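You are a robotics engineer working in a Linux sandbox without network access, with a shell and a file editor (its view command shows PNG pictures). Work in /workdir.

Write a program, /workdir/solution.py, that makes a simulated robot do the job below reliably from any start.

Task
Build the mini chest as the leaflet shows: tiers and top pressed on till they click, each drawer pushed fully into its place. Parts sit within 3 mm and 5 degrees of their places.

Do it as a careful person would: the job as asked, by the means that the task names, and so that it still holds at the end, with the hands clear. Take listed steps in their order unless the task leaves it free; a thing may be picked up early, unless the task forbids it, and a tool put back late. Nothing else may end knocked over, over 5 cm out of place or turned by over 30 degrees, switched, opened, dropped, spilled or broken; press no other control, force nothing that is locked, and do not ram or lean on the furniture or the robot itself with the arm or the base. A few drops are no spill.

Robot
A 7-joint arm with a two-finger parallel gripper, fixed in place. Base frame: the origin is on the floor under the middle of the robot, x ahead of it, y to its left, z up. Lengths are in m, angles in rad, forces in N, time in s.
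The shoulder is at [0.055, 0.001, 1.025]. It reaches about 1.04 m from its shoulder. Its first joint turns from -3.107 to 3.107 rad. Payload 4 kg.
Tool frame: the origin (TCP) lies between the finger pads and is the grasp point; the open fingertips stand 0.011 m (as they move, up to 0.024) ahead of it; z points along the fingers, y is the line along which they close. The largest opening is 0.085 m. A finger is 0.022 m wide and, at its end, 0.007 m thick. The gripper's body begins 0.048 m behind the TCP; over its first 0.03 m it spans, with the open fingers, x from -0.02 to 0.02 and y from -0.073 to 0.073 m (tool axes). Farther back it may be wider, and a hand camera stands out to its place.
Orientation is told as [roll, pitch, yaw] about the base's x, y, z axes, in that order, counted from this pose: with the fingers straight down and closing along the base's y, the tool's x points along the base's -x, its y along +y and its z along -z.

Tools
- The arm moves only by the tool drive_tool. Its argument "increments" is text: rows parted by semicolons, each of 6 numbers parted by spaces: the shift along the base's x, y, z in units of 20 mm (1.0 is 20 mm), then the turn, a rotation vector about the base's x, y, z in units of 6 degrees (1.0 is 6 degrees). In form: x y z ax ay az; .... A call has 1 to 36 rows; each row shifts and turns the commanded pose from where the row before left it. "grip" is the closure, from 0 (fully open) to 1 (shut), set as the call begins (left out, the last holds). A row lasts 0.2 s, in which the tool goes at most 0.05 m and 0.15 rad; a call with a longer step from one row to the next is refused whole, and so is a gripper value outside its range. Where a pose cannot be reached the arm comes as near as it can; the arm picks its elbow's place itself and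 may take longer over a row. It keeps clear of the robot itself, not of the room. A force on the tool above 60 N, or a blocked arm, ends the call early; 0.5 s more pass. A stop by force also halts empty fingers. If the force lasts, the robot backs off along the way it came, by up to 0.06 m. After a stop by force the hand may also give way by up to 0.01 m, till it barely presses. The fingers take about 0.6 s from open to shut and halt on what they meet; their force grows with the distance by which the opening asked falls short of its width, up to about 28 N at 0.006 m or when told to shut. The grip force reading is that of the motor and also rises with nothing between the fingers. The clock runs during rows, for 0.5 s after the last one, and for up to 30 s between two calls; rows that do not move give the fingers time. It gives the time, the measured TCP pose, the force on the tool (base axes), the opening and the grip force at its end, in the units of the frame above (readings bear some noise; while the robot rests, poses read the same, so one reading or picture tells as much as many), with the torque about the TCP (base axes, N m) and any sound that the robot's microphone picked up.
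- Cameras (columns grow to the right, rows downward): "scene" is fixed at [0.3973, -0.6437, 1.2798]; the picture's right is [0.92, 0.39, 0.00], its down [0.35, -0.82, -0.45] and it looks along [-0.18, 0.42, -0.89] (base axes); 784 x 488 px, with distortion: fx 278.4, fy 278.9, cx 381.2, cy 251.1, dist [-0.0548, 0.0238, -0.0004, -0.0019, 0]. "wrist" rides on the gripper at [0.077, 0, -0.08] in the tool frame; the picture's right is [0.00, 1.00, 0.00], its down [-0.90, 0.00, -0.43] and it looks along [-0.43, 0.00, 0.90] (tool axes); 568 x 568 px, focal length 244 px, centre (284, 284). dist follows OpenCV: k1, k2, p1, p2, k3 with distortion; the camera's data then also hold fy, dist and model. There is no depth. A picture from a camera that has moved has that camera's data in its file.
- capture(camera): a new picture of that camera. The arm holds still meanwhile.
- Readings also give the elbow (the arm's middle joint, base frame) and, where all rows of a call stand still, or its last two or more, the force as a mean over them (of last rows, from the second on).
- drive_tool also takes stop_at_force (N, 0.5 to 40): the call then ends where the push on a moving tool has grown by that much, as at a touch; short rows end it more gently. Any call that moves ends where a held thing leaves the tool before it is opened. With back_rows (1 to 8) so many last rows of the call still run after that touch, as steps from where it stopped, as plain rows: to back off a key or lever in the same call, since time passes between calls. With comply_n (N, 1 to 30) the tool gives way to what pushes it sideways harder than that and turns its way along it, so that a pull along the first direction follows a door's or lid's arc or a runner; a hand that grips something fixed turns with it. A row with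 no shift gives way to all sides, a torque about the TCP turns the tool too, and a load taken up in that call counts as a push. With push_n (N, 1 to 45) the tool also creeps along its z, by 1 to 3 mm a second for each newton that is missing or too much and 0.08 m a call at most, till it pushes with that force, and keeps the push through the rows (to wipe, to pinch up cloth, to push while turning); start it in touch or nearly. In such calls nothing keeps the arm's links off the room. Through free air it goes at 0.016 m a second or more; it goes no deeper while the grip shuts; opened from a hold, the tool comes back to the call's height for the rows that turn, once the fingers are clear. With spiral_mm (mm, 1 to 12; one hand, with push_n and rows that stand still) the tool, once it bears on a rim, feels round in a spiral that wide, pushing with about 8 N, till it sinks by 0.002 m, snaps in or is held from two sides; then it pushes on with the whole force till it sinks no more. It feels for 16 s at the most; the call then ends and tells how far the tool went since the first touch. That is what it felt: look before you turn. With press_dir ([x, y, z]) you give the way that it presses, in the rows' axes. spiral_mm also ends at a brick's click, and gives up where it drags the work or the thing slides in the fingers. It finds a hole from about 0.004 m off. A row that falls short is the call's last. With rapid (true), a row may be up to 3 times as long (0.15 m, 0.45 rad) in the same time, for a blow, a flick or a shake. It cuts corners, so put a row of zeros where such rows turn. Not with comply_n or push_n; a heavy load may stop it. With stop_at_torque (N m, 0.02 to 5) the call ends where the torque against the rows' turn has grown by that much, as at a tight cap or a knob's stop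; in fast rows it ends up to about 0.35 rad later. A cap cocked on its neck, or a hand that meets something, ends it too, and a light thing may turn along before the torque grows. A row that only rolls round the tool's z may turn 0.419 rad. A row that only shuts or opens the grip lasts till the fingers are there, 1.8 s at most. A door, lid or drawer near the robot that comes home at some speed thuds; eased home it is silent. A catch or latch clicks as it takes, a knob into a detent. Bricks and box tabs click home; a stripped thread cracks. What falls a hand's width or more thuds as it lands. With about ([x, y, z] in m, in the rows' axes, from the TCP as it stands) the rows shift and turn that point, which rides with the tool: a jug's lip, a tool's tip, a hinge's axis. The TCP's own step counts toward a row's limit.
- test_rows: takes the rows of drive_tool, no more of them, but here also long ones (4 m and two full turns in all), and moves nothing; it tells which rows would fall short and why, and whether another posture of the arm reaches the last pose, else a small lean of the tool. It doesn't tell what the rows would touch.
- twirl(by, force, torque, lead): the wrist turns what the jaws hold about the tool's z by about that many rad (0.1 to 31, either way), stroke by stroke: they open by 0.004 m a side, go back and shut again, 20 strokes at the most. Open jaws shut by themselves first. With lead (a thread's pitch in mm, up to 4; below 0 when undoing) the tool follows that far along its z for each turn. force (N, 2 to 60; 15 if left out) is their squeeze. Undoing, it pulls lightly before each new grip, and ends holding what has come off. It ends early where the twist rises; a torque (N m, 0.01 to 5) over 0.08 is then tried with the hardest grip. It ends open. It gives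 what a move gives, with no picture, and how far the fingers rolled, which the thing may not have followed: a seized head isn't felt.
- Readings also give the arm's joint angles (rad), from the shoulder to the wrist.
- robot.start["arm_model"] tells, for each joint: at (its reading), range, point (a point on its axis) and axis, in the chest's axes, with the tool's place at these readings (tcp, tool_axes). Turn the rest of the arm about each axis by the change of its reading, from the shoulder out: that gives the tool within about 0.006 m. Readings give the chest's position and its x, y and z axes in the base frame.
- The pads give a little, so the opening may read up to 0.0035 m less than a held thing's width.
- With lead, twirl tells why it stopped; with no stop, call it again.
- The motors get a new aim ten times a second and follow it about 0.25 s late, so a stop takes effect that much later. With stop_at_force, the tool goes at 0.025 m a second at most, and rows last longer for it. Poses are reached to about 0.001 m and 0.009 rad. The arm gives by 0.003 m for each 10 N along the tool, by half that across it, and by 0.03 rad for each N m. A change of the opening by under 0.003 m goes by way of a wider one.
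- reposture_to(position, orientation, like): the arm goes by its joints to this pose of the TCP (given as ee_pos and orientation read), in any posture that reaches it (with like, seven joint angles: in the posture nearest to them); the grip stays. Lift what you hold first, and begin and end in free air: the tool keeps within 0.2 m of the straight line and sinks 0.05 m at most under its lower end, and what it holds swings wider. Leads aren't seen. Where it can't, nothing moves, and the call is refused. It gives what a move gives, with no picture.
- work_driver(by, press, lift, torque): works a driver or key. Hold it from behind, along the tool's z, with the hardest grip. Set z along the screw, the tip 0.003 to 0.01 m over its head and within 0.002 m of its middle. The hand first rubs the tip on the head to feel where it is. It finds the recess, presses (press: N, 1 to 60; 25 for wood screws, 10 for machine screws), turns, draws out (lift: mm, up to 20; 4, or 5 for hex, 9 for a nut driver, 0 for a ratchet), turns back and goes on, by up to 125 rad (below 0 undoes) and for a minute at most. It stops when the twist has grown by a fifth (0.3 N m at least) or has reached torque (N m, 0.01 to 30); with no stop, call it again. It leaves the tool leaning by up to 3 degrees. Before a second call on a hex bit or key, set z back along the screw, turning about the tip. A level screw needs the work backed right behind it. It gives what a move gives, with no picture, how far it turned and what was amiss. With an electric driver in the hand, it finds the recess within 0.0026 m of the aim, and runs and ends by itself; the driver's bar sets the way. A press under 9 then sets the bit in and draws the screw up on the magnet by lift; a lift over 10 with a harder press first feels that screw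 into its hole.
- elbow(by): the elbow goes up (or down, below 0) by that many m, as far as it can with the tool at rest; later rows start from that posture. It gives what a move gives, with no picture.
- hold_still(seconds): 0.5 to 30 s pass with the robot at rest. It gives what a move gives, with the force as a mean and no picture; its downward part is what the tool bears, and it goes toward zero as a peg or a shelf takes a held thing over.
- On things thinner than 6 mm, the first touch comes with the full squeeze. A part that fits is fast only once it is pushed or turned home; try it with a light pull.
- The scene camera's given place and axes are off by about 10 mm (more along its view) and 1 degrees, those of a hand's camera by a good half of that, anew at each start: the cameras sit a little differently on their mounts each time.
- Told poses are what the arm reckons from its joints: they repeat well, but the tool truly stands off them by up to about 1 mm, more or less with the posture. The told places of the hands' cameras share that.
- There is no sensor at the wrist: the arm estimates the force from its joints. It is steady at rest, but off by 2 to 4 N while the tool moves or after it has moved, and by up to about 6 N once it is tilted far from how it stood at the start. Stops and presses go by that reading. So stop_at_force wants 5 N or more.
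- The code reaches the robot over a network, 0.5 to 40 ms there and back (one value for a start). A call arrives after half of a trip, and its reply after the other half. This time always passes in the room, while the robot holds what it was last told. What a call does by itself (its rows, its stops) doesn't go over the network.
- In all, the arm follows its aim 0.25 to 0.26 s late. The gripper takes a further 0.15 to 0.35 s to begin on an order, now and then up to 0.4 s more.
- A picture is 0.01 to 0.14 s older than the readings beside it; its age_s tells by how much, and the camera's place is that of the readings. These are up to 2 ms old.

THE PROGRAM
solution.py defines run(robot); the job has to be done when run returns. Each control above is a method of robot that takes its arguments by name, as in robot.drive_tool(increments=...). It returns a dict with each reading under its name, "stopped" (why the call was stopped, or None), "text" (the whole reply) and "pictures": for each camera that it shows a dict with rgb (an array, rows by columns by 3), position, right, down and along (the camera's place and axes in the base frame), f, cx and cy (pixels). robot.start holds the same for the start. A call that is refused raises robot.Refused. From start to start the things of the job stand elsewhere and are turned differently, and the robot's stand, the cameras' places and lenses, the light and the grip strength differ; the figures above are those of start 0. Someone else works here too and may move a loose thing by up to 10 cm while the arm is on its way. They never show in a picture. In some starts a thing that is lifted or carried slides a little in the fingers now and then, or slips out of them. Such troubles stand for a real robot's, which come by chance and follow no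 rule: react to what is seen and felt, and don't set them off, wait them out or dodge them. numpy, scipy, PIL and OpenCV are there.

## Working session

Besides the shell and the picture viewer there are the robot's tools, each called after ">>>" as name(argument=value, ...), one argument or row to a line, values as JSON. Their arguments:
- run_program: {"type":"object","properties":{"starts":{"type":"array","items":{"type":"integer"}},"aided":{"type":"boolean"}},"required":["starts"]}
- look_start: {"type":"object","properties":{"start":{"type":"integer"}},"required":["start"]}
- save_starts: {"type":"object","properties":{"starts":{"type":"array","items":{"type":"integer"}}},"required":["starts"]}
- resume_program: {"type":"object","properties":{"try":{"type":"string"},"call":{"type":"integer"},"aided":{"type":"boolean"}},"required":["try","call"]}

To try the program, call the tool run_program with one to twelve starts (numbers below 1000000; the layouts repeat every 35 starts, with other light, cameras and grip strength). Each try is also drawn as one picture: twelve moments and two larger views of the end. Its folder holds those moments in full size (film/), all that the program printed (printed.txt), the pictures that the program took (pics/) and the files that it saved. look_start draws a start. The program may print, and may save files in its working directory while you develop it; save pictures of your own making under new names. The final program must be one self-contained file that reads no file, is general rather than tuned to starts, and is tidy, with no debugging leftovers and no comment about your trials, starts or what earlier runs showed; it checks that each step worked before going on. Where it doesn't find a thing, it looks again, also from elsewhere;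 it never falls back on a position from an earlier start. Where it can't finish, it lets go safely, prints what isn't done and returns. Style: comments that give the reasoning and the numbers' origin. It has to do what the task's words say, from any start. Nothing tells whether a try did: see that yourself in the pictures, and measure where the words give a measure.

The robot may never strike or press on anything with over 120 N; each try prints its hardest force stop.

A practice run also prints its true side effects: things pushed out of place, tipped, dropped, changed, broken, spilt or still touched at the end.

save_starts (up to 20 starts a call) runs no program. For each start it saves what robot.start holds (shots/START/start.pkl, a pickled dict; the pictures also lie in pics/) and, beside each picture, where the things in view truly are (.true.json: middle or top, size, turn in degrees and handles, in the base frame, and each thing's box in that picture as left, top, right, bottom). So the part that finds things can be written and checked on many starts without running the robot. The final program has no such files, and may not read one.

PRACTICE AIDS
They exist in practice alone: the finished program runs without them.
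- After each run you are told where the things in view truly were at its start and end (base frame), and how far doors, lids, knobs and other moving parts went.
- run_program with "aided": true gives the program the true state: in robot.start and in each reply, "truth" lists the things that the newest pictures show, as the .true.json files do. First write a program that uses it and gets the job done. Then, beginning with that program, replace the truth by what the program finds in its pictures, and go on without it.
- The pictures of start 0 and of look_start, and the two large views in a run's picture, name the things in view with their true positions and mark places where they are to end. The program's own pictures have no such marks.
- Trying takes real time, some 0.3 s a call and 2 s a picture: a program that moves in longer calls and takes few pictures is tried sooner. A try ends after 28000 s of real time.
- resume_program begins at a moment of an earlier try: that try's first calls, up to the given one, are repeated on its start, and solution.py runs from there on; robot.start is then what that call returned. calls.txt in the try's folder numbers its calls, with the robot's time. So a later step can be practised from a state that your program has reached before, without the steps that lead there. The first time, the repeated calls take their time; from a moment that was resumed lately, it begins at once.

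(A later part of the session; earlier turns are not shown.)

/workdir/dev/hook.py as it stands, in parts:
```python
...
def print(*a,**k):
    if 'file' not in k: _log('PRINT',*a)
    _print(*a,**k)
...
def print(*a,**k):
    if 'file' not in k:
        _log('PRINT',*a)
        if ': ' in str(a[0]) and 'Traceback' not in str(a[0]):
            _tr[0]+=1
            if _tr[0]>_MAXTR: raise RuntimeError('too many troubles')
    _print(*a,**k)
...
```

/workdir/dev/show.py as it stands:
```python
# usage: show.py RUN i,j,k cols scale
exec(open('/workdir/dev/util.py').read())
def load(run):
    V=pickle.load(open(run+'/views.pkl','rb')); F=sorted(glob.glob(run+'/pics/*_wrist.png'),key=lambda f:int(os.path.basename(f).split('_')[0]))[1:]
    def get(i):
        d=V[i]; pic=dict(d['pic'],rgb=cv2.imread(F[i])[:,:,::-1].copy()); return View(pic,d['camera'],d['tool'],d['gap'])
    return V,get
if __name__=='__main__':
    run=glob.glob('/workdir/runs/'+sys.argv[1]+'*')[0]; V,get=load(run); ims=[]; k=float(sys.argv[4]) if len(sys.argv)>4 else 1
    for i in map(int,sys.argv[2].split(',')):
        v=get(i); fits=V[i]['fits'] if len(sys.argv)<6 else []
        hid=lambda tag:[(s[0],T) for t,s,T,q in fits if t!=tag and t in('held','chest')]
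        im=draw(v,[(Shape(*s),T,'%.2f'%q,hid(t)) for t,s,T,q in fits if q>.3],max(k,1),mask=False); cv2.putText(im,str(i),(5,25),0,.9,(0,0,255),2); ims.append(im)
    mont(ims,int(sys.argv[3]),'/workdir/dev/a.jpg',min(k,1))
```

```bash
cd /workdir; ls runs/030_start34; grep -h "CAL" runs/030_*/log.txt | cut -c1-170; sed -n '/STEP teal/,/STEP pink/p' runs/030_start34/log.txt | grep -v "test\|view\|meas" | cut -c1-175 | head -70
```

```text
calls.txt
film
film.png
log.txt
pics
printed.txt
solution.py
views.pkl
  31.3 CAL (456.2 -406.7 727.2 | 0.0 0.0 -135.0) (5.3 2.3 3.3 | -0.2 0.4 -0.0) leaflet (20.0 136.0 -9.0 | -29.0 -0.0 3.0)
  31.0 CAL (491.6 -441.8 728.1 | 0.0 0.0 -134.9) (-1.5 -1.8 -4.8 | -0.2 0.4 -0.5) leaflet (40.0 144.0 -9.0 | -29.0 0.0 0.0)
  30.6 CAL (491.0 -443.0 727.2 | 0.0 0.0 -135.0) (-2.7 -0.8 -3.7 | 0.2 -0.1 0.3) leaflet (24.0 136.0 -9.0 | -29.0 0.0 -3.0)
  31.2 CAL (421.4 -441.4 727.7 | 0.0 0.0 -134.9) (0.9 1.5 -3.4 | 0.1 0.6 -0.1) leaflet (20.0 140.0 -9.0 | -29.0 0.0 2.0)
  31.6 CAL (562.3 -441.2 727.4 | 0.0 0.0 -135.0) (-6.6 2.9 6.4 | 0.4 -0.0 0.1) leaflet (44.0 148.0 -9.0 | -29.0 0.0 1.0)
  32.4 CAL (491.4 -371.5 729.2 | 0.0 0.0 -135.1) (-5.0 2.3 7.3 | -0.2 0.4 0.4) leaflet (4.0 116.0 -9.0 | -29.0 0.0 0.0)
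  32.3 CAL (455.9 -477.4 727.7 | 0.0 0.0 -135.0) (1.8 4.6 -13.7 | -0.1 0.0 -0.1) leaflet (0.0 128.0 -9.0 | -29.0 0.0 -2.0)
  32.6 CAL (610.3 -115.3 728.5 | 0.0 0.0 -90.0) (4.5 2.0 -4.2 | 0.6 0.2 0.0) leaflet (0.0 128.0 -9.0 | -29.0 0.0 1.0)
  97.5 STEP teal tier cpu 25 wall 140
  97.5 TAKE teal tier (-311.1 90.9 -0.3 | 0.2 -0.3 33.6) grip w 5 lean -15.0 final True
 104.6   move 26 {'opening': 0.085, 'rest': 2} at [-309.9   87.7   90.8] err [-1.   0.5 -1. ] F [ 1.6 -0.1  1.4] gap 0.0853 q [ 0.2 -0.3  1.   0.2]   4.2s
 106.2   move 1 {'opening': 0.018, 'rest': 3} at [-302.5   77.1   80.4] err [-0.1  0.3 -0.3] F [0.4 0.8 1.3] gap 0.0179 q [ 0.2 -0.3  0.9  0.3]   1.0s
 108.7   move 1 {'stop_at_force': 9} at [-309.    85.8   37.2] err [-0.2 -0.6  0. ] F [ 1.4 -0.6  1. ] gap 0.0179 q [ 0.2 -0.3  0.9  0.3]   1.5s
 110.4   move 1 {'opening': 0, 'rest': 3} at [-309.    85.8   37.3] err [-0.1 -0.3  0.1] F [ 1.3 -0.6  0.9] gap 0.0047 q [ 0.2 -0.3  0.9  0.3]   2.0s
 114.3   move 14 {'rest': 2} at [ -0.3 -67.8 121.3] err [ 0.1  0.3 -0.3] F [ 0.2 -0.1 -0.6] gap 0.0047 q [ 0.4 -0.4  0.5  0.2]   4.8s
 114.3     held q 0.80 vis 0.48 (-0.1 0.2 0.5 | -0.1 -0.1 0.1) in chest (-0.3 -64.4 85.2 | 0.0 -0.0 0.3) ['0.80', '0.72', '0.75']
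 114.3 PRINT teal tier: the teal tier does not sit in the fingers as it was taken
 114.3 PUT teal tier ['(150.0 -126.0 0.0 | 0.0 0.0 0.0)', '(120.0 -148.0 0.0 | 0.0 0.0 -90.0)', '(120.0 -148.0 0.0 | 0.0 0.0 90.0)', '(-150.0 6.0 0.0 | 0.0 0.0 -90.0)']
 117.7   move 9 {'rest': 2} at [ 149.8 -130.1   82. ] err [-0.2  0.1 -0.1] F [0.9 0.4 0.9] gap 0.0047 q [ 0.1 -0.5  0.3  0.7]   3.5s
 120.2   move 1 {'stop_at_force': 6} at [ 149.7 -130.4   36.8] err [-0.3 -0.2  0.2] F [ 1.3 -0.6 -0.4] gap 0.0047 q [-0.  -0.5  0.1  0.8]   3.8s
 122.0   move 1 {'opening': 0.018, 'rest': 3} at [ 149.8 -130.5   36.8] err [-0.1 -0.2  0.1] F [ 1.8 -0.9 -0.6] gap 0.0179 q [-0.  -0.5  0.1  0.8]   1.8s
 123.1   move 1 {} at [ 149.9 -142.1   79.9] err [ 0.2  0.1 -0.4] F [ 0.1 -1.   0.1] gap 0.0179 q [ 0.1 -0.5  0.3  0.7]   0.9s
 123.1 TAKE teal tier (150.0 -126.0 0.0 | -0.0 0.0 -0.0) grip w 5 lean 0.0 final True
 125.5   move 7 {'opening': 0.085, 'rest': 2} at [ 150.1 -123.2   93.2] err [0.1 0.8 0.3] F [ 2.1 -1.1  0.4] gap 0.0853 q [ 0.3 -0.3  0.8  0.5]   1.7s
 127.3   move 1 {'opening': 0.018, 'rest': 3} at [ 148.8 -123.6   82.7] err [-0.   0.1 -0.3] F [ 1.8 -0.5 -0.2] gap 0.0179 q [ 0.3 -0.3  0.7  0.5]   1.4s
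 129.8   move 1 {'stop_at_force': 9} at [ 149.  -124.2   37.6] err [ 0.  -0.4 -0.4] F [ 1.7 -1.   0.3] gap 0.0179 q [ 0.3 -0.3  0.6  0.5]   2.0s
 132.2   move 1 {'opening': 0, 'rest': 3} at [ 148.8 -124.    38.8] err [-0.2 -0.   1. ] F [ 1.1 -2.5  6.1] gap 0.0047 q [ 0.3 -0.3  0.6  0.5]   4.3s
 134.8   move 9 {'rest': 2} at [ -1.6 -33.3 109.8] err [ -1.3   0.3 -13.3] F [1.3 0.8 1.1] gap 0.0 q [ 0.3 -0.3  1.   0.1]  stopped in row 11: the held thing left the tool; th
 134.8 PRINT teal tier: the teal tier slipped out of the fingers
 138.3   move 7 {'opening': 0.085, 'rest': 2} at [  -0.9 -112.4  221.1] err [ 0.4 -0.2  1.1] F [ 0.2 -1.2 -0.7] gap 0.0853 q [ 0.4 -0.2  1.1  0.1]   2.0s
 138.3 TAKE teal tier (102.4 -97.9 0.0 | -0.3 -0.1 0.6) grip w 5 lean 0.0 final True
 142.6   move 7 {'opening': 0.085, 'rest': 2} at [102.1 -96.3  93.3] err [-0.3 -0.6  0.3] F [-0.6  0.3  1.2] gap 0.0853 q [ 0.3 -0.3  0.8  0.4]   1.7s
 144.3   move 1 {'opening': 0.018, 'rest': 3} at [103.4 -96.1  82.9] err [ 0.5 -0.4 -0.2] F [-0.6  0.1  1.7] gap 0.0179 q [ 0.3 -0.3  0.8  0.4]   1.0s
 146.8   move 1 {'stop_at_force': 9} at [102.6 -95.9  38.7] err [-0.3 -0.1  0.6] F [-0.2 -0.9  2.8] gap 0.0179 q [ 0.3 -0.3  0.7  0.4]   1.5s
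 148.5   move 1 {'opening': 0, 'rest': 3} at [102.6 -95.9  38.7] err [-0.2 -0.1  0.3] F [ 0.  -1.3  2.3] gap 0.0047 q [ 0.3 -0.3  0.7  0.4]   2.2s
 151.2   move 8 {'rest': 2} at [ -0.  -32.8 123. ] err [0.3 0.6 0.1] F [ 0.1 -0.8  1.5] gap 0.0047 q [ 0.4 -0.3  1.   0.2]   3.0s
 151.2     held q 0.86 vis 0.47 (-0.1 -0.1 -11.6 | -0.6 -0.2 0.1) in chest (-0.3 -36.0 74.0 | -0.7 0.1 0.2) ['0.86', '0.86', '0.52']
 151.2 PRINT teal tier: the teal tier does not sit in the fingers as it was taken
 151.2 PUT teal tier ['(150.0 -126.0 0.0 | 0.0 0.0 0.0)', '(-150.0 6.0 0.0 | 0.0 0.0 -90.0)', '(-150.0 6.0 0.0 | 0.0 0.0 90.0)', '(120.0 -148.0 0.0 | 0.0 0.0 -90.0)']
 154.9   move 10 {'rest': 2} at [ 149.8 -124.2   82.4] err [-0.2 -0.2 -0.5] F [ 1.4 -1.  -0.4] gap 0.0047 q [ 0.3 -0.3  0.7  0.5]   3.0s
 157.1   move 1 {'stop_at_force': 6} at [ 149.8 -123.5   50.2] err [-0.2  0.5 12.8] F [ 0.6 -0.7  1.9] gap 0.0047 q [ 0.3 -0.3  0.7  0.5]  stopped in row 2: the force on the t
 158.0   move 1 {'stop_at_force': 6} at [ 149.6 -123.5   50.1] err [-0.4  0.5 12.7] F [ 1.4 -1.6  1.2] gap 0.0047 q [ 0.3 -0.3  0.6  0.5]  stopped in row 1: the force on the t
 159.7   move 1 {'opening': 0.018, 'rest': 3} at [ 149.6 -123.5   50. ] err [ 0.   0.  -0.1] F [ 1.1 -1.5  0.5] gap 0.0179 q [ 0.3 -0.3  0.6  0.5]   1.4s
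 160.8   move 1 {} at [ 150.  -123.2   95.2] err [0.4 0.4 0.2] F [ 0.6 -1.6  0.4] gap 0.0179 q [ 0.3 -0.3  0.8  0.5]   0.8s
 163.8   move 7 {'opening': 0.085, 'rest': 2} at [ 150.1 -203.5  219.8] err [ 0.1 -0.5 -0.2] F [ 0.5 -1.1  1.5] gap 0.0853 q [ 0.4 -0.1  1.   0.4]   1.7s
 168.4   move 9 {'opening': 0.085, 'rest': 2} at [171.9 -61.7 219.1] err [-0.7 -0.3 -0.9] F [ 0.5 -0.9 -0.2] gap 0.0853 q [ 0.4 -0.2  1.2  0.4]   2.0s
 173.7   move 11 {'opening': 0.085, 'rest': 2} at [378.1  13.8 219.9] err [ 0.5  0.3 -0.1] F [ 0.3 -1.6  0.6] gap 0.0853 q [ 0.4 -0.3  1.6  0.6]   1.6s
 178.1   move 12 {'opening': 0.085, 'rest': 2} at [ 304.2 -223.1  220.3] err [-0.3 -0.1  0.3] F [ 1.1 -0.1  0.4] gap 0.0853 q [ 0.4 -0.2  1.1  0.8]   2.7s
 183.0   move 17 {'opening': 0.085, 'rest': 2} at [397.2 -40.4 249.7] err [ 0.2 -0.4 -0.3] F [0.8 0.7 0.4] gap 0.0853 q [ 0.1 -0.   1.5  2.2]   2.4s
 186.9   move 11 {'opening': 0.085, 'rest': 2} at [176.5 -40.1 250. ] err [-0.5 -0.1  0. ] F [ 1.3 -1.6  1.2] gap 0.0853 q [ 0.  -0.   1.3  1.8]   1.7s
 191.2   move 11 {'opening': 0.085, 'rest': 2} at [-63.2 -40.7 249.7] err [-0.2 -0.7 -0.3] F [0.7 0.1 1.2] gap 0.0853 q [-0.   0.   1.3  1.4]   1.8s
 195.1   move 11 {'opening': 0.085, 'rest': 2} at [-282.9  -40.3  249.8] err [ 0.1 -0.3 -0.2] F [1.8 1.3 1.5] gap 0.0853 q [-0.   0.   1.5  1. ]   1.8s
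 195.1 TAKE teal tier (149.8 -123.9 -0.2 | 0.1 0.1 0.2) grip w 5 lean 0.0 final True
 200.8   move 17 {'opening': 0.085, 'rest': 2} at [ 150.2 -121.3   92.4] err [ 0.5  0.6 -0.3] F [1.1 0.2 0.2] gap 0.0853 q [ 0.3 -0.3  0.8  0.5]   2.9s
 203.2   move 1 {'opening': 0.018, 'rest': 3} at [ 150.  -123.    82.6] err [ 0.7  0.2 -0.6] F [ 0.3 -0.4  0.3] gap 0.0177 q [ 0.3 -0.3  0.7  0.5]   1.3s
 205.7   move 1 {'stop_at_force': 9} at [ 149.6 -123.    38. ] err [ 0.1  0.2 -0.2] F [-1.1 -0.4  0.7] gap 0.0177 q [ 0.3 -0.3  0.6  0.5]   1.5s
 207.4   move 1 {'opening': 0, 'rest': 3} at [ 149.8 -123.    38. ] err [ 0.2  0.1 -0.1] F [-0.8 -0.3  0.6] gap 0.0047 q [ 0.3 -0.3  0.6  0.5]   1.9s
 210.3   move 9 {'rest': 2} at [  0.6 -32.9 122.5] err [ 0.4 -0.3  0.3] F [-0.5 -1.5 -0.7] gap 0.0047 q [ 0.4 -0.3  1.   0.2]   2.9s
 210.3     held q 0.81 vis 0.45 (-0.1 -0.2 0.4 | 0.1 -0.1 0.1) in chest (0.6 -36.0 85.5 | 0.4 -0.1 0.3) ['0.81', '0.81', '0.47']
 210.3     chest q 0.81 vis 0.40 (0.0 0.6 0.3 | 0.0 -0.0 0.1)
 212.7   move 6 {'opening': None, 'rest': 2} at [  0.1   2.7 110. ] err [-0.  -0.1  0.2] F [ 0.9 -1.3 -0.1] gap 0.0047 q [ 0.4 -0.3  1.   0.1]   1.7s
 212.7     held q 0.85 vis 0.45 (-0.1 -0.3 0.4 | 0.1 -0.1 0.1) in chest (-0.2 -0.1 72.2 | 0.0 0.1 -0.3) ['0.85', '0.85', '0.49']
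 212.7     chest q 0.44 vis 0.38 (-0.2 0.5 0.1 | 0.1 -0.0 0.1)
 214.1   move 1 {'step': 0.004} at [  0.1   2.9 103.6] err [ 0.1  0.1 -0. ] F [-0.1 -1.8 -0.1] gap 0.0047 q [ 0.4 -0.3  1.   0.2]   1.1s
 215.0   move 1 {'step': 0.004} at [-0.   2.7 99.1] err [-0.  -0.  -0.5] F [ 0.2 -1.3 -0.2] gap 0.0047 q [ 0.4 -0.3  1.   0.2]   0.9s
 216.1   move 1 {'step': 0.004} at [ 0.1  2.7 93.2] err [ 0.1 -0.   0.6] F [ 0.8 -1.6  0.8] gap 0.0047 q [ 0.4 -0.3  1.   0.2]   1.3s
 216.1 PRESS 0.006
 216.1 HEARD snap
 218.8   move 4 {'step': 0.002} at [-0.1  2.8 92.1] err [-0.2  0.1 -0.8] F [ 0.9 -1.6 -0.9] gap 0.0047 q [ 0.4 -0.3  1.   0.2] SNAP  3.2s
 220.5   move 1 {'opening': 0.018, 'rest': 3} at [-0.2  2.5 93.1] err [-0.2 -0.3  0.6] F [ 1.3 -0.8  0.5] gap 0.0179 q [ 0.4 -0.3  1.   0.2]   1.1s
 221.6   move 1 {} at [ -0.4   2.5 138.1] err [-0.2 -0.1  0. ] F [ 0.8 -1.2  2.4] gap 0.0179 q [ 0.4 -0.3  1.1  0.1]   0.7s
 221.6 STEP pink tier cpu 40 wall 283
```

```bash
cd /workdir; f() { grep -v "test True\|view\|meas.*q 0.[0-5]" runs/030_start$1/log.txt | grep -B$3 -A$4 "$2" | cut -c1-185; echo ======; }; f 34 "fell short" 22 8; f 4 "PRINT.*fell short" 12 12; f 10 "met something" 9 22
```

```text
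 384.6 TAKE orange drawer (303.5 -146.5 0.1 | -0.1 -0.0 102.2) grip w 54 lean 10.0 final True
 395.2   move 41 {'opening': 0.085, 'rest': 2} at [ 331.4 -139.7   83.4] err [ 0.1  0.8 -0.4] F [ 1.  -0.6 -0.8] gap 0.0853 q [ 0.2 -0.3  1.1 -0.5]   5.4s
 395.2     meas orange drawer q 0.83 vis 1.00 fill 0.98 (302.9 -145.2 0.5 | 0.0 0.0 102.2) 
 396.8   move 1 {'opening': 0.067, 'rest': 3} at [ 337.8 -137.    72.9] err [-0.5  0.5 -0.6] F [ 1.7 -0.6 -0.1] gap 0.0671 q [ 0.2 -0.3  1.1 -0.5]   0.9s
 399.2   move 1 {'stop_at_force': 9} at [ 330.4 -138.7   28.9] err [-0.2  0.5 -0.2] F [ 0.3 -0.8  1.6] gap 0.0671 q [ 0.2 -0.4  1.  -0.4]   1.4s
 401.0   move 1 {'opening': 0, 'rest': 3} at [ 330.4 -138.8   28.9] err [-0.2  0.2 -0.1] F [ 0.3 -0.8  1.6] gap 0.0541 q [ 0.2 -0.4  1.  -0.4]   1.8s
 405.5   move 39 {'opening': None, 'rest': 2} at [ 166.6 -136.7   79.4] err [197.   -7.8 -27.4] F [0.7 1.8 0.7] gap 0.0 q [-0.1  0.3  0.9  0.6]  stopped in row 20: the held thing left t
 405.5 PRINT left drawer of row 2: the orange drawer slipped out of the fingers
 408.7   move 11 {'opening': 0.085, 'rest': 2} at [ 185.2 -236.7  220. ] err [ 1.3 -0.9  0. ] F [-0.9 -1.2  0.2] gap 0.0853 q [-0.1  0.   1.   0.4]   1.7s
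 408.7     meas orange drawer q 0.86 vis 1.00 fill 0.99 (216.2 -166.0 0.2 | 0.0 0.1 -175.4) search
 408.7 TAKE orange drawer (-301.1 -71.8 0.7 | -0.2 -0.2 170.3) grip w 54 lean 10.0 final True
 414.3   move 19 {'opening': 0.085, 'rest': 2} at [-296.5  -44.7   85.6] err [-0.3 -0.8  1.1] F [-0.4 -0.8  0.6] gap 0.0853 q [-0.1 -0.   1.4 -0.7]   2.3s
 414.3     meas orange drawer q 0.86 vis 1.00 fill 0.98 (-300.8 -74.5 0.7 | 0.1 0.0 170.7) 
 415.9   move 1 {'opening': 0.067, 'rest': 3} at [-294.   -38.8   74.1] err [ 0.9 -0.2  0.5] F [-0.4 -1.3  1.4] gap 0.0671 q [-0.1 -0.   1.3 -0.7]   0.8s
 418.4   move 1 {'stop_at_force': 9} at [-295.9  -46.8   28.9] err [ 0.4 -0.3 -0.4] F [ 0.8 -1.6 -0.5] gap 0.0671 q [-0.1 -0.   1.2 -0.7]   1.4s
 420.1   move 1 {'opening': 0, 'rest': 3} at [-295.9  -46.7   29.1] err [ 0.1 -0.1  0. ] F [ 1.1 -1.3 -0.4] gap 0.0541 q [-0.1 -0.   1.2 -0.7]   1.7s
 427.3   move 30 {'opening': None, 'rest': 2} at [ -31.8 -129.2  106.8] err [-0.6 -0.4 -0. ] F [ 0.4 -1.3 -0.8] gap 0.0541 q [-0.8  0.9  0.7  2.1]   8.2s
 428.8   move 1 {'stop_at_force': 9} at [ -31.2 -129.3   86.7] err [-0.1 -0.5 -0.1] F [ 0.1 -0.6  0.3] gap 0.0541 q [-0.8  1.   0.7  2.1]   2.7s
 428.8     held q 0.15 vis 0.80 (-7.7 12.2 7.3 | -0.4 -0.1 -179.6) in chest (-38.2 -90.6 65.0 | -0.4 -0.1 -179.8) ['0.13', '0.13', '0.15']
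 428.8 PRINT left drawer of row 2: the orange drawer does not sit in the fingers as it was taken
 428.8 PUT orange drawer ['(-30.0 -126.0 0.0 | 0.0 0.0 0.0)', '(-30.0 -126.0 0.0 | 0.0 0.0 90.0)', '(-30.0 -126.0 0.0 | 0.0 0.0 -90.0)', '(60.0 -148.0 0.0 | 0.0 0.0 30.0)']
 431.6   move 5 {'rest': 2} at [ -31.7 -147.8   83.2] err [-1.7  6.6  9.5] F [-0.1  3.9 15.9] gap 0.0541 q [-0.8  1.   0.6  2. ]   2.7s
 431.6 PRINT left drawer of row 2: a move fell short (None)
 431.6 PUT orange drawer ['(-30.0 -126.0 0.0 | 0.0 0.0 0.0)', '(-30.0 -126.0 0.0 | 0.0 0.0 90.0)', '(-30.0 -126.0 0.0 | 0.0 0.0 -90.0)', '(60.0 -148.0 0.0 | 0.0 0.0 30.0)']
 434.0   move 5 {'rest': 2} at [ -31.6 -153.1   80.6] err [-1.6  1.3  6.9] F [-1.1  2.6 33.5] gap 0.0541 q [-0.8  1.   0.6  2. ]   2.6s
 435.3   move 1 {'stop_at_force': 6} at [ -31.4 -153.7   71.8] err [-1.4  0.7 43.6] F [ 0.4  1.1 -0.4] gap 0.0541 q [-0.7  1.1  0.6  2. ]  stopped in row 1: the force on the tool change
 436.3   move 1 {'stop_at_force': 6} at [ -31.7 -153.4   70. ] err [-1.7  1.  41.8] F [0.1 1.3 1.1] gap 0.0541 q [-0.7  1.1  0.6  2. ]  stopped in row 1: the force on the tool changed b
 438.0   move 1 {'opening': 0.067, 'rest': 3} at [ -31.7 -153.4   70. ] err [0. 0. 0.] F [0.3 1.4 0.5] gap 0.0668 q [-0.7  1.1  0.6  2. ]   1.4s
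 439.1   move 1 {} at [ -31.8 -162.2  113.8] err [-0.1 -0.7 -0.5] F [ 1.2 -0.9 -1.1] gap 0.0668 q [-0.9  0.9  0.7  2.1]   0.7s
 446.1   move 30 {'opening': 0.085, 'rest': 2} at [378.1  13.3 220. ] err [0.2 0.  0. ] F [ 1.  -0.4  0.7] gap 0.0853 q [-0.2  0.1  1.6  0.5]   3.7s
 446.1     meas yellow drawer q 0.82 vis 1.00 fill 1.00 (377.1 88.1 0.2 | 0.0 0.0 -122.4) search
======
 292.5     chest q 0.59 vis 0.94 (-0.6 0.2 0.4 | -0.2 0.1 -0.2)
 292.5 OUT yellow drawer -0.3 fill 0.99
 292.5 STEP right drawer of row 1 cpu 33 wall 344
 292.5 TAKE white drawer (242.1 -187.2 2.5 | -0.4 1.9 76.6) grip w 54 lean 22.5 final True
 303.0   move 42 {'opening': 0.085, 'rest': 2} at [ 279.3 -196.5   87.7] err [ 0.8 -1.6  0.7] F [ 2.2 -1.2  1.6] gap 0.0851 q [ 0.2 -0.5  1.3 -0.7]   6.5s
 303.0     meas white drawer q 0.79 vis 1.00 fill 0.98 (242.3 -186.3 0.7 | -0.1 -0.0 77.1) 
 303.0     meas orange drawer q 0.72 vis 1.00 fill 0.99 (357.5 -157.3 1.1 | -0.0 -0.0 -168.4) 
 304.7   move 1 {'opening': 0.067, 'rest': 3} at [ 295.3 -199.2   71.3] err [-0.2 -0.7 -0.3] F [ 1.1 -1.6  0.5] gap 0.0673 q [ 0.2 -0.5  1.3 -0.7]   1.0s
 307.2   move 1 {'stop_at_force': 9} at [ 278.8 -195.1   30.6] err [ 0.  -0.5  0.6] F [ 1.4 -1.7  2.2] gap 0.0673 q [ 0.1 -0.5  1.2 -0.7]   1.6s
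 308.9   move 1 {'opening': 0, 'rest': 3} at [ 278.9 -194.9   30.2] err [ 0.1 -0.  -0.1] F [ 1.3 -0.5  2.2] gap 0.054 q [ 0.1 -0.5  1.2 -0.7]   1.6s
 313.8   move 15 {'opening': None, 'rest': 2} at [  28.5 -139.4   68.3] err [-0.5  0.5 -0.1] F [ 2.4 -1.   3.3] gap 0.054 q [ 0.1 -1.3  0.1 -1.6]   4.6s
 315.3   move 1 {'stop_at_force': 9} at [  29.7 -140.5   50.6] err [ 0.7 -0.6  2.2] F [ 1.6 -1.9  1.6] gap 0.054 q [-0.2 -1.4 -0.  -1.5]  stopped in row 2: the force on the tool changed
 315.3 PRINT right drawer of row 1: a move fell short (stopped in row 2: the force on the tool changed by as much as was asked; the commanded pose now lies on the row's line, as far alo
 315.3 PUT white drawer ['(30.0 -126.0 0.0 | 0.0 0.0 0.0)', '(30.0 -126.0 0.0 | 0.0 0.0 -90.0)', '(30.0 -126.0 0.0 | 0.0 0.0 90.0)', '(120.0 -104.0 0.0 | 0.0 0.0 -30.0)']
 319.0   move 5 {'rest': 2} at [  31.1 -163.7   75.1] err [ 1.1 -0.2  0.8] F [ 2.1 -0.9  0.7] gap 0.054 q [ 0.  -1.4  0.1 -1.5]   2.4s
 320.9   move 1 {'stop_at_force': 6} at [  29.3 -162.8   50.9] err [-0.7  0.7 22.1] F [ 3.2 -2.2  2.2] gap 0.054 q [ 0.2 -1.9  0.2 -1.1]  stopped in row 2: the force on the tool changed
 321.9   move 1 {'stop_at_force': 6} at [  29.6 -163.2   50.9] err [-0.4  0.3 22.1] F [-0.3 -1.4 -0.4] gap 0.054 q [ 0.2 -1.9  0.2 -1.1]  stopped in row 1: the force on the tool changed
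 323.4   move 1 {'opening': 0.067, 'rest': 3} at [  29.6 -163.2   50.9] err [0. 0. 0.] F [-0.4 -1.3 -0.7] gap 0.0669 q [ 0.2 -1.9  0.2 -1.1]   1.1s
 324.8   move 1 {} at [  29.5 -180.7   92.1] err [-0.2 -0.3 -0.4] F [ 2.6 -0.4  0.6] gap 0.0669 q [ 0.2 -1.4  0.2 -1.5]   0.8s
 326.9   move 1 {'rest': 0} at [  30.3 -181.7  350.1] err [ 0.8 -1.   0.1] F [ 0.8 -0.   1.3] gap 0.0669 q [ 1.  -0.2  1.  -2.7]   1.2s
 328.1   move 1 {} at [ -17.5 -193.3  350.1] err [-0.3  0.2  0.1] F [ 1.9 -2.5  3.1] gap 0.0669 q [ 0.8  0.2  0.7 -3. ]   0.7s
 337.5 REPOSTURE True [-0.904, -0.065, -0.012, 1.957, -0.016, 0.724, 0.026] None 1
 337.5 TAKE white drawer (30.0 -126.0 0.0 | -0.0 0.0 0.0) grip w 54 lean 22.5 final True
 346.4   move 35 {'opening': 0.085, 'rest': 2} at [  29.4 -164.8   83.7] err [-0.6 -1.3 -0.6] F [ 2.  -1.1  0.8] gap 0.0847 q [-0.1 -0.8  0.  -2.1]   4.3s
 346.4     meas white drawer q 0.78 vis 1.00 fill 0.99 (30.4 -127.0 0.6 | -0.2 -0.0 -1.1) 
======
 198.9 STEP left drawer of row 1 cpu 29 wall 252
 198.9 TAKE yellow drawer (-330.1 -174.1 0.0 | 0.0 -0.0 90.0) grip w 54 lean 22.5 final True
 209.1   move 41 {'opening': 0.085, 'rest': 2} at [-293.5 -173.1   85.7] err [-0.9  1.   1.5] F [-0.6  0.6  1.8] gap 0.0852 q [ 0.2 -0.8  0.7 -1.3]   5.3s
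 209.1     meas yellow drawer q 0.84 vis 1.00 fill 0.96 (-330.6 -174.2 0.8 | -0.1 0.0 90.1) 
 209.1     meas orange drawer q 0.83 vis 0.90 fill 0.98 (-331.1 -78.4 0.3 | -0.0 -0.2 90.0) 
 209.1     meas white drawer q 0.76 vis 0.56 fill 1.00 (-179.5 -183.7 2.8 | 2.3 -0.9 -123.9) 
 210.7   move 1 {'opening': 0.067, 'rest': 3} at [-276.8 -173.2   72.4] err [-0.8  0.8  0.8] F [-0.4  0.7  1.2] gap 0.0672 q [ 0.2 -0.8  0.7 -1.2]   1.2s
 213.0   move 1 {'stop_at_force': 9} at [-288.5 -171.7   42.3] err [ 4.6  2.4 12.3] F [0.5 1.1 0.6] gap 0.0672 q [ 0.1 -0.9  0.6 -1.2]  stopped in row 2: the force on the tool changed b
 213.9   move 1 {} at [-276.1 -175.9   72.3] err [-0.2 -1.8  0.7] F [-1.4  1.   0. ] gap 0.0672 q [ 0.2 -0.8  0.7 -1.2]   0.6s
 213.9 PRINT left drawer of row 1: the fingers met something on the way to the yellow drawer
 213.9 TAKE yellow drawer (-330.6 -174.2 0.8 | -0.1 0.0 90.1) grip w 54 lean 25.0 final True
 215.9   move 5 {'opening': 0.085, 'rest': 2} at [-297.1 -174.8   85.2] err [ 0.3 -0.7  0.2] F [0.1 0.4 1.3] gap 0.0852 q [ 0.2 -0.8  0.7 -1.2]   0.9s
 215.9     meas white drawer q 0.75 vis 0.52 fill 1.00 (-179.8 -183.7 3.2 | 2.6 -1.0 -123.9) 
 215.9     meas yellow drawer q 0.79 vis 1.00 fill 0.98 (-313.3 -148.2 1.2 | -0.1 -0.1 87.3) search
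 215.9 PRINT left drawer of row 1: the yellow drawer lies otherwise than it seemed
 215.9 TAKE yellow drawer (-313.3 -148.2 1.2 | -0.1 -0.1 87.3) grip w 3 lean 0.0 final False
 220.9   move 8 {'opening': 0.085, 'rest': 2} at [-314.2 -174.1   86. ] err [ 0.4 -0.3 -0.5] F [-0.1  0.5  0.3] gap 0.0852 q [ 0.5 -0.5  0.9 -1.9]   1.3s
 220.9     meas yellow drawer q 0.81 vis 1.00 fill 0.99 (-313.2 -148.3 0.6 | -0.0 -0.1 87.3) 
 220.9     meas orange drawer q 0.76 vis 0.77 fill 1.00 (-330.6 -78.5 0.1 | -0.0 -0.1 89.7) 
 220.9     meas white drawer q 0.72 vis 0.69 fill 1.00 (-180.4 -183.1 0.6 | -0.1 0.1 -124.4) 
 223.0   move 1 {'opening': 0.016, 'rest': 3} at [-314.4 -174.1   75.7] err [ 0.  -0.2 -0.3] F [-0.9  0.5  1. ] gap 0.0156 q [ 0.5 -0.5  0.9 -1.9]   1.0s
 225.5   move 1 {'stop_at_force': 9} at [-314.5 -174.    30.6] err [-0.1 -0.2 -0.4] F [0.1 0.6 0.5] gap 0.0156 q [ 0.5 -0.5  0.8 -1.8]   2.2s
 227.4   move 1 {'opening': 0, 'rest': 3} at [-314.6 -174.1   30.6] err [-0.1 -0.2 -0.2] F [ 0.2 -0.1  0.9] gap 0.0028 q [ 0.5 -0.5  0.8 -1.8]   1.8s
 227.4 PUT yellow drawer ['(-330.0 -170.0 0.0 | 0.0 0.0 90.0)', '(-300.0 6.0 0.0 | 0.0 0.0 90.0)', '(-180.0 -82.0 0.0 | 0.0 0.0 60.0)', '(-300.0 -170.0 0.0 | 0.0 0.0 180.0)']
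 229.5   move 5 {'rest': 2} at [-330.3 -195.6   76.2] err [-0.3 -0.1  0.8] F [-0.4 -0.4  1.5] gap 0.0028 q [ 0.5 -0.5  0.9 -1.9]   1.8s
 232.2   move 1 {'stop_at_force': 6} at [-330.  -195.    30.5] err [0.  0.5 0.6] F [0.  0.6 2.1] gap 0.0028 q [ 0.5 -0.5  0.8 -1.8]  stopped in row 3: the force on the tool changed by a
 233.9   move 1 {'opening': 0.016, 'rest': 3} at [-330.  -195.    30.5] err [0. 0. 0.] F [-0.4  1.1  1.4] gap 0.016 q [ 0.5 -0.5  0.8 -1.8]   1.2s
 235.0   move 1 {} at [-329.8 -195.1   75.8] err [ 0.3 -0.2  0.3] F [-0.6  0.9 -1.8] gap 0.016 q [ 0.5 -0.5  0.9 -1.8]   0.6s
 235.0 TAKE yellow drawer (-330.0 -170.0 0.0 | 0.0 0.0 90.0) grip w 54 lean 25.0 final True
 237.5   move 8 {'opening': 0.085, 'rest': 2} at [-292.2 -170.2   83.9] err [-0.4 -0.2 -0.3] F [-0.4  0.2  0. ] gap 0.0848 q [ 0.1 -0.8  0.7 -1.2]   1.6s
 237.5     meas yellow drawer q 0.81 vis 1.00 fill 0.98 (-330.3 -169.6 0.8 | -0.1 -0.0 90.5) 
 237.5     meas white drawer q 0.73 vis 0.55 fill 1.00 (-180.0 -183.8 2.6 | 2.3 -1.2 -123.8) 
======
```

```bash
cd /workdir; export OMP_NUM_THREADS=1; grep -n "428.8 view\|view" runs/030_start34/log.txt | awk '$2>425 && $2<500' | tr '\n' ' '; grep -h "held q" runs/030_*/log.txt runs/029_*/log.txt runs/027_*/log.txt runs/026_*/log.txt| python3 -c "
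import sys,re
for l in sys.stdin:
    v=[float(x) for x in re.findall(r'-?\d+\.\d+',l)]
    if v[1]<.55 or max(map(abs,v[3:6]))>6 or max(map(abs,v[6:9]))>4: print(l[:100].rstrip())"; sed -n '/439.1/,/STEP right drawer of row 2/p' runs/030_start34/log.txt | grep "orange\|TAKE" | cut -c1-150 | head -20; N=$(grep "428.8 view" runs/030_start34/log.txt | awk '{print $3}'); python3 dev/show.py 030_start34 $N,$((N+1)),$((N+2)),$((N+3)),$((N+4)),$((N+5)) 3 0.9 raw
```

```text
480: 428.8 view 48 496: 446.1 view 49 509: 453.3 view 50 520: 457.6 view 51 530: 462.1 view 52 538: 476.1 view 53 546: 481.0 view 54 557: 496.7 view 55  158.1     held q 0.71 vis 0.46 (0.1 -0.2 0.6 | 0.7 0.1 179.9) in chest (-0.4 38.7 124.9 | 0.5 -0.3
 160.5     held q 0.71 vis 0.46 (0.1 -0.1 0.6 | 0.7 0.1 179.9) in chest (0.0 -0.4 112.0 | 0.3 -0.1 -
 230.4     held q 0.80 vis 0.79 (0.1 -0.2 0.6 | -0.1 -0.4 179.9) in chest (-30.7 -101.9 18.4 | 0.2 -
 283.9     held q 0.86 vis 0.79 (0.0 -0.1 0.3 | 0.2 0.2 -179.6) in chest (29.8 -103.6 18.3 | 0.0 -0.
 334.4     held q 0.76 vis 0.67 (0.2 -0.6 0.6 | 0.5 -0.1 180.0) in chest (-29.7 -102.9 58.0 | 0.5 -0
 393.1     held q 0.77 vis 0.68 (0.3 -0.3 0.1 | 0.5 0.1 179.7) in chest (30.0 -102.5 58.0 | 0.4 0.0
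 448.8     held q 0.78 vis 0.68 (0.2 -0.8 -0.5 | 0.6 -0.0 179.9) in chest (-29.8 -103.3 98.0 | 0.4 -
 511.6     held q 0.79 vis 0.68 (0.0 -0.1 0.5 | 0.7 -0.1 180.0) in chest (30.6 -102.9 97.8 | 0.8 -0.
 286.8     held q 0.83 vis 0.77 (0.4 0.3 1.0 | -0.2 -0.2 -180.0) in chest (-29.3 -102.3 18.6 | -0.2
 334.6     held q 0.86 vis 0.78 (0.2 0.3 -12.2 | 8.6 -0.1 -179.7) in chest (31.2 -101.2 6.6 | 8.1 0.
 377.5     held q 0.85 vis 0.83 (0.4 2.1 -14.8 | 4.4 0.2 -179.9) in chest (30.2 -100.8 3.7 | 4.5 0.2
 397.1     held q 0.87 vis 0.80 (0.3 -0.2 0.3 | 0.0 0.3 -179.6) in chest (30.9 -102.7 18.6 | 0.0 0.0
 434.6     held q 0.77 vis 0.71 (0.3 -0.9 0.5 | 0.7 -0.0 -179.5) in chest (-29.6 -102.9 58.8 | 0.5 -
 493.3     held q 0.81 vis 0.72 (0.4 -0.7 -0.4 | 0.5 0.0 -179.8) in chest (31.0 -103.5 58.2 | 0.5 0.
 537.3     held q 0.77 vis 0.76 (0.2 -1.1 -2.4 | 4.3 -0.5 -179.8) in chest (-29.0 -103.4 95.8 | 4.4
 597.9     held q 0.79 vis 0.72 (0.3 -0.7 -0.4 | 0.5 -0.1 -179.9) in chest (30.6 -103.6 97.6 | 0.4 -
 130.5     held q 0.75 vis 0.48 (-0.1 -0.0 0.3 | 0.6 0.1 180.0) in chest (-0.1 33.8 85.5 | 0.4 0.1 1
 133.0     held q 0.74 vis 0.48 (-0.0 0.1 0.3 | 0.5 -0.0 180.0) in chest (-0.1 -0.1 71.8 | -0.0 -0.1
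 264.8     held q 0.89 vis 0.79 (-0.0 -0.2 0.3 | -0.0 -0.3 -179.9) in chest (-30.2 -102.3 18.1 | 0.1
 302.0     held q 0.88 vis 0.80 (0.2 0.6 1.1 | -0.4 0.1 179.8) in chest (31.2 -101.8 18.4 | -0.3 0.2
 340.0     held q 0.80 vis 0.74 (-0.0 0.3 0.4 | 0.6 -0.3 -179.9) in chest (-31.0 -103.0 58.8 | 0.5 -
 404.6     held q 0.81 vis 0.75 (0.1 0.0 -0.2 | 0.5 0.2 180.0) in chest (30.1 -102.6 58.0 | 0.5 0.2
 440.9     held q 0.83 vis 0.75 (-0.1 -0.8 -0.4 | 0.6 -0.3 -179.7) in chest (-31.0 -102.4 98.6 | 0.6
 485.5     held q 0.80 vis 0.74 (0.0 -0.4 0.6 | 1.0 0.2 -179.8) in chest (29.8 -103.3 98.3 | 1.0 0.1
 209.6     held q 0.85 vis 0.80 (0.0 -0.4 0.5 | 0.5 0.2 -179.6) in chest (-30.3 -102.9 17.9 | 0.4 -0
 283.6     held q 0.86 vis 0.80 (0.2 0.2 0.4 | 0.3 0.3 180.0) in chest (29.7 -102.4 18.1 | 0.2 0.1 -
 332.4     held q 0.76 vis 0.71 (0.2 -0.4 0.1 | 0.8 0.2 180.0) in chest (-30.4 -103.5 57.9 | 1.0 0.5
 399.0     held q 0.77 vis 0.71 (0.1 -0.5 0.0 | 0.9 0.1 -179.9) in chest (31.4 -102.9 58.6 | 0.8 0.2
 442.7     held q 0.81 vis 0.73 (0.3 -0.4 0.1 | 0.9 0.1 179.6) in chest (-30.3 -102.5 98.8 | 0.7 0.1
 485.4     held q 0.79 vis 0.71 (0.1 -0.9 -0.1 | 0.8 0.3 -179.9) in chest (29.9 -103.0 98.3 | 0.9 0.
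 219.0     held q 0.83 vis 0.80 (0.3 -0.3 0.7 | 0.3 -0.1 -179.8) in chest (-29.3 -101.9 18.2 | 0.2 -
 256.4     held q 0.83 vis 0.80 (0.2 -0.4 0.4 | 0.1 -0.1 -179.7) in chest (30.8 -104.3 17.5 | 0.3 0.
 305.0     held q 0.74 vis 0.65 (0.4 -0.4 0.5 | 0.5 -0.4 -179.9) in chest (-30.9 -103.2 58.1 | 0.7 -
 369.5     held q 0.77 vis 0.73 (0.3 -0.5 0.9 | 0.6 -0.4 -179.7) in chest (30.3 -102.4 58.1 | 0.4 -0
 412.8     held q 0.74 vis 0.68 (0.2 -0.6 -0.4 | 0.7 -0.2 -179.3) in chest (-29.6 -103.5 97.7 | 0.8
 470.2     held q 0.75 vis 0.66 (0.2 -0.5 0.5 | 0.6 -0.3 -179.8) in chest (29.9 -102.6 97.7 | 0.8 -0
 151.2     held q 0.86 vis 0.47 (-0.1 -0.1 -11.6 | -0.6 -0.2 0.1) in chest (-0.3 -36.0 74.0 | -0.7 0
 320.7     held q 0.81 vis 0.80 (0.4 -1.2 0.0 | 0.0 -0.0 -179.9) in chest (-29.6 -104.0 17.7 | -0.3
 363.6     held q 0.82 vis 0.80 (0.4 0.3 0.5 | -0.1 0.1 -179.9) in chest (31.0 -102.2 18.2 | -0.1 0.
 428.8     held q 0.15 vis 0.80 (-7.7 12.2 7.3 | -0.4 -0.1 -179.6) in chest (-38.2 -90.6 65.0 | -0.4
 476.1     held q 0.74 vis 0.73 (0.3 -0.6 0.2 | 0.5 -0.5 -179.7) in chest (-29.9 -102.7 58.5 | 0.5 0
 538.9     held q 0.77 vis 0.74 (0.2 0.1 0.1 | 0.2 -0.5 -179.9) in chest (29.9 -102.8 58.2 | 0.4 -0.
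 608.9     held q 0.73 vis 0.73 (0.4 -1.0 -0.1 | 0.4 -0.3 -179.9) in chest (-29.6 -102.7 97.4 | 0.2
 658.5     held q 0.79 vis 0.75 (0.2 -0.1 -0.2 | 0.6 -0.4 -179.8) in chest (30.5 -102.9 98.0 | 0.3 -
 142.7     held q 0.72 vis 0.69 (0.1 -0.2 -6.4 | -0.8 -0.2 0.0) in chest (-3.1 24.0 78.4 | -0.6 -0.0
 145.0     held q 0.72 vis 0.69 (0.1 -0.1 -6.5 | -0.7 -0.2 0.0) in chest (-0.6 0.4 71.4 | -0.1 -0.1
 266.2     held q 0.77 vis 0.71 (0.1 -0.5 1.1 | 0.2 0.1 -179.8) in chest (-30.1 -102.7 18.3 | 0.2 0.
 272.0     held q 0.82 vis 0.70 (0.0 -0.4 1.2 | 0.1 0.1 -179.9) in chest (-30.8 -102.7 16.9 | 0.3 -0
 355.8     held q 0.82 vis 0.73 (-0.1 0.2 0.9 | 0.3 -0.4 -179.8) in chest (30.3 -102.8 19.0 | 0.1 -0
 397.1     held q 0.37 vis 0.82 (0.9 -5.1 -18.0 | -13.9 -0.8 -0.5) in chest (-29.2 -107.2 39.3 | -13
 426.1     held q 0.68 vis 0.45 (0.2 -1.3 0.7 | 0.6 0.1 179.7) in chest (-30.7 -103.3 58.6 | 0.4 -0.
 498.0     held q 0.84 vis 0.66 (0.0 -0.8 -1.1 | 2.6 -0.2 179.9) in chest (29.8 -103.9 56.5 | 2.6 -0
 541.6     held q 0.73 vis 0.47 (0.2 -0.1 0.4 | 0.4 -0.2 179.7) in chest (-29.8 -103.0 97.5 | 0.4 -0
 591.7     held q 0.74 vis 0.42 (0.1 -0.2 1.1 | 0.4 0.2 -179.9) in chest (30.9 -102.3 98.2 | 0.4 0.2
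 230.6     held q 0.84 vis 0.80 (-0.5 0.6 1.0 | 0.0 -0.3 -180.0) in chest (-31.1 -103.1 18.2 | 0.4 -
 283.6     held q 0.87 vis 0.78 (-0.6 -0.9 0.8 | 0.4 -0.2 -179.6) in chest (29.1 -102.7 18.1 | 0.4 -
 321.6     held q 0.76 vis 0.61 (-0.1 0.4 0.1 | 0.5 0.2 179.3) in chest (-30.0 -103.3 58.4 | 0.4 0.2
 385.2     held q 0.80 vis 0.61 (-0.3 -0.1 -0.0 | 0.5 -0.2 179.7) in chest (29.2 -103.5 57.7 | 0.5 -
 482.0     held q 0.88 vis 0.75 (-0.5 0.4 -0.8 | 0.2 -0.1 -179.8) in chest (29.7 -102.5 97.5 | 0.1 -
 526.8     held q 0.74 vis 0.80 (-0.2 -0.7 -2.4 | -4.2 -0.1 0.1) in chest (30.0 -103.5 95.5 | -4.3 -
 319.4     held q 0.74 vis 0.80 (0.1 -1.2 -2.1 | -4.6 0.2 0.2) in chest (-30.6 -104.2 55.4 | -4.6 -0
 426.6     held q 0.79 vis 0.81 (-0.3 -8.3 -17.1 | -25.6 1.0 -0.1) in chest (-30.7 -110.9 80.0 | -25
 325.9     held q 0.71 vis 0.81 (-0.3 -0.8 -2.8 | -5.1 0.1 0.3) in chest (-30.3 -102.9 55.2 | -5.2 0
 402.9     held q 0.73 vis 0.83 (-0.4 -2.2 -5.4 | -7.6 0.1 0.3) in chest (29.9 -104.9 53.0 | -7.7 0.
 170.0     held q 0.67 vis 0.68 (0.1 -0.4 -6.7 | -0.6 -0.4 -0.2) in chest (-1.2 -0.4 105.3 | -0.5 -0
 199.6     held q 0.88 vis 0.62 (0.0 0.2 -6.6 | 1.5 -0.3 -0.2) in chest (0.3 -0.1 145.9 | 1.7 -0.0 0
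 237.1     held q 0.80 vis 0.83 (0.0 -1.4 -3.9 | -6.0 0.2 -0.2) in chest (-30.8 -105.0 14.3 | -6.0 0
 363.6     held q 0.27 vis 0.79 (0.0 0.2 -3.6 | -1.4 -0.9 0.4) in chest (-30.8 -102.5 55.0 | -1.3 -0
  71.3     held q 0.70 vis 0.70 (-0.4 -0.9 -16.2 | 0.3 -0.1 0.1) in chest (-0.0 -0.4 15.7 | 0.2 -0.1
 560.8     held q 0.68 vis 0.79 (-0.6 -2.9 -2.0 | -4.4 0.1 0.2) in chest (29.8 -83.0 98.0 | -0.9 0.1
 184.0     held q 0.66 vis 0.88 (-0.4 0.4 -17.9 | -0.6 0.5 0.2) in chest (-29.5 -102.2 0.5 | -0.5 0.
 266.7     held q 0.79 vis 0.87 (0.1 1.2 -16.1 | -5.6 -0.2 -0.2) in chest (29.7 -100.7 4.5 | -5.3 0.
  68.8     held q 0.68 vis 0.68 (-0.1 -0.7 -6.5 | -0.6 -0.0 0.2) in chest (-0.3 -0.2 26.1 | -0.7 -0.
 361.2     held q 0.86 vis 0.87 (-0.1 -11.6 -28.3 | -28.7 -0.5 1.1) in chest (-31.1 -115.8 29.3 | -2
 367.9     held q 0.86 vis 0.87 (-0.1 -11.4 -28.4 | -28.7 -0.6 1.3) in chest (-28.7 -90.0 51.5 | -9.
 368.9     held q 0.86 vis 0.87 (-0.1 -11.4 -28.4 | -28.7 -0.5 1.2) in chest (-28.7 -92.5 51.1 | -9.
 371.9     held q 0.87 vis 0.87 (-0.1 -11.4 -28.4 | -28.7 -0.5 1.2) in chest (-29.2 -88.9 51.5 | -8.
 373.3     held q 0.85 vis 0.87 (-0.1 -11.5 -28.4 | -28.7 -0.5 1.2) in chest (-28.0 -107.8 49.0 | -1
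 377.7     held q 0.84 vis 0.87 (-0.1 -11.4 -28.5 | -28.7 -0.5 1.2) in chest (-28.0 -89.4 55.7 | -8.
 378.7     held q 0.83 vis 0.87 (-0.1 -11.4 -28.5 | -28.7 -0.5 1.2) in chest (-27.3 -90.3 55.8 | -8.
 382.4     held q 0.82 vis 0.87 (-0.1 -11.3 -28.5 | -28.7 -0.5 1.2) in chest (-28.7 -87.8 56.6 | -8.
 383.3     held q 0.83 vis 0.87 (-0.1 -11.3 -28.5 | -28.7 -0.5 1.2) in chest (-28.4 -88.0 57.3 | -8.
 387.0     held q 0.83 vis 0.87 (-0.1 -11.5 -28.4 | -28.8 -0.4 1.1) in chest (-29.7 -86.9 58.1 | -7.
 387.9     held q 0.82 vis 0.87 (-0.1 -11.4 -28.5 | -28.8 -0.5 1.2) in chest (-29.4 -86.7 58.4 | -7.
 391.6     held q 0.81 vis 0.87 (-0.2 -11.6 -28.6 | -29.0 -0.5 1.3) in chest (-29.6 -86.7 57.9 | -7.
 356.6     held q 0.76 vis 0.81 (-0.0 -0.6 -2.8 | -4.4 0.2 0.2) in chest (29.8 -102.8 54.8 | -4.2 0.
 361.5     held q 0.76 vis 0.82 (-0.0 -0.1 -2.9 | -4.2 -0.1 0.3) in chest (29.9 -80.8 58.3 | 0.4 -0.
 358.0     held q 0.80 vis 0.82 (3.6 -3.6 -21.1 | -19.0 -1.0 -3.7) in chest (155.0 -106.3 14.4 | -17
 401.8     held q 0.54 vis 0.86 (1.0 -0.6 -15.4 | -11.1 -0.7 -0.8) in chest (149.5 -105.1 10.5 | -11
 257.1     held q 0.91 vis 0.62 (0.4 0.4 -6.1 | 1.6 0.0 0.0) in chest (0.6 0.7 145.4 | 1.5 -0.4 -0.2
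 232.5     held q 0.78 vis 0.87 (-1.6 -0.1 -16.5 | -6.8 1.9 1.0) in chest (-31.0 -101.6 5.5 | -6.1 1
 237.6     held q 0.71 vis 0.87 (-1.6 0.2 -16.5 | -6.6 1.8 0.9) in chest (-30.3 -80.7 17.7 | 0.0 -0.
 446.1     meas orange drawer q 0.21 vis 0.41 fill 0.74 (-27.6 -169.1 0.2 | -0.0 0.0 171.1) search
 446.1     meas orange drawer q 0.41 vis 0.27 fill 0.92 (-3.5 -210.9 9.2 | -14.1 -2.2 37.9) search
 446.1     meas orange drawer q 0.67 vis 0.79 fill 0.96 (1.0 -175.0 42.2 | 149.4 22.5 125.0) search
 446.1     meas orange drawer q 0.62 vis 0.46 fill 0.99 (-0.1 -164.5 55.0 | 159.7 9.3 104.2) search
 446.1     meas orange drawer q 0.52 vis 0.45 fill 0.98 (2.9 -192.3 22.8 | -41.2 54.1 114.2) search
 446.1     meas orange drawer q 0.21 vis 0.41 fill 0.74 (-27.6 -169.1 0.2 | -0.0 0.0 171.1) search
 446.1     meas orange drawer q 0.41 vis 0.27 fill 0.92 (-3.5 -210.9 9.2 | -14.1 -2.2 37.9) search
 453.3     meas orange drawer q 0.77 vis 1.00 fill 0.99 (-32.1 -201.5 0.2 | -0.1 -0.2 0.5) search
 453.3     meas orange drawer q 0.10 vis 1.00 fill 0.49 (-32.3 -161.9 0.0 | 0.0 0.0 -180.0) search
 453.3     meas orange drawer q 0.30 vis 1.00 fill 0.84 (-31.6 -246.1 0.4 | -0.2 -0.2 0.8) search
 453.3     meas orange drawer q 0.12 vis 1.00 fill 0.70 (-63.2 -217.9 -0.1 | 0.1 -0.0 91.7) search
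 453.3     meas orange drawer q 0.04 vis 0.80 fill 0.46 (-61.5 -223.1 0.1 | 0.1 -0.0 101.1) search
 457.6     meas orange drawer q 0.76 vis 1.00 fill 0.98 (-32.2 -203.1 -2.9 | -3.1 0.1 0.3) 
 457.6     meas orange drawer q 0.83 vis 0.99 fill 0.99 (216.2 -166.4 0.0 | 0.0 0.1 -175.4) search
 457.6     meas orange drawer q 0.30 vis 0.91 fill 0.71 (214.1 -140.7 0.2 | -0.0 -0.3 4.5) search
 457.6     meas orange drawer q 0.39 vis 1.00 fill 0.88 (218.5 -196.9 -0.0 | 0.0 0.1 -176.0) search
 457.6 TAKE orange drawer (216.2 -166.4 0.0 | 0.0 0.1 -175.4) grip w 54 lean 10.0 final True
 462.1     meas orange drawer q 0.84 vis 1.00 fill 0.99 (216.1 -166.5 0.6 | 0.1 0.0 -175.3) 
 496.7 OUT orange drawer 0.0 fill 0.96
```

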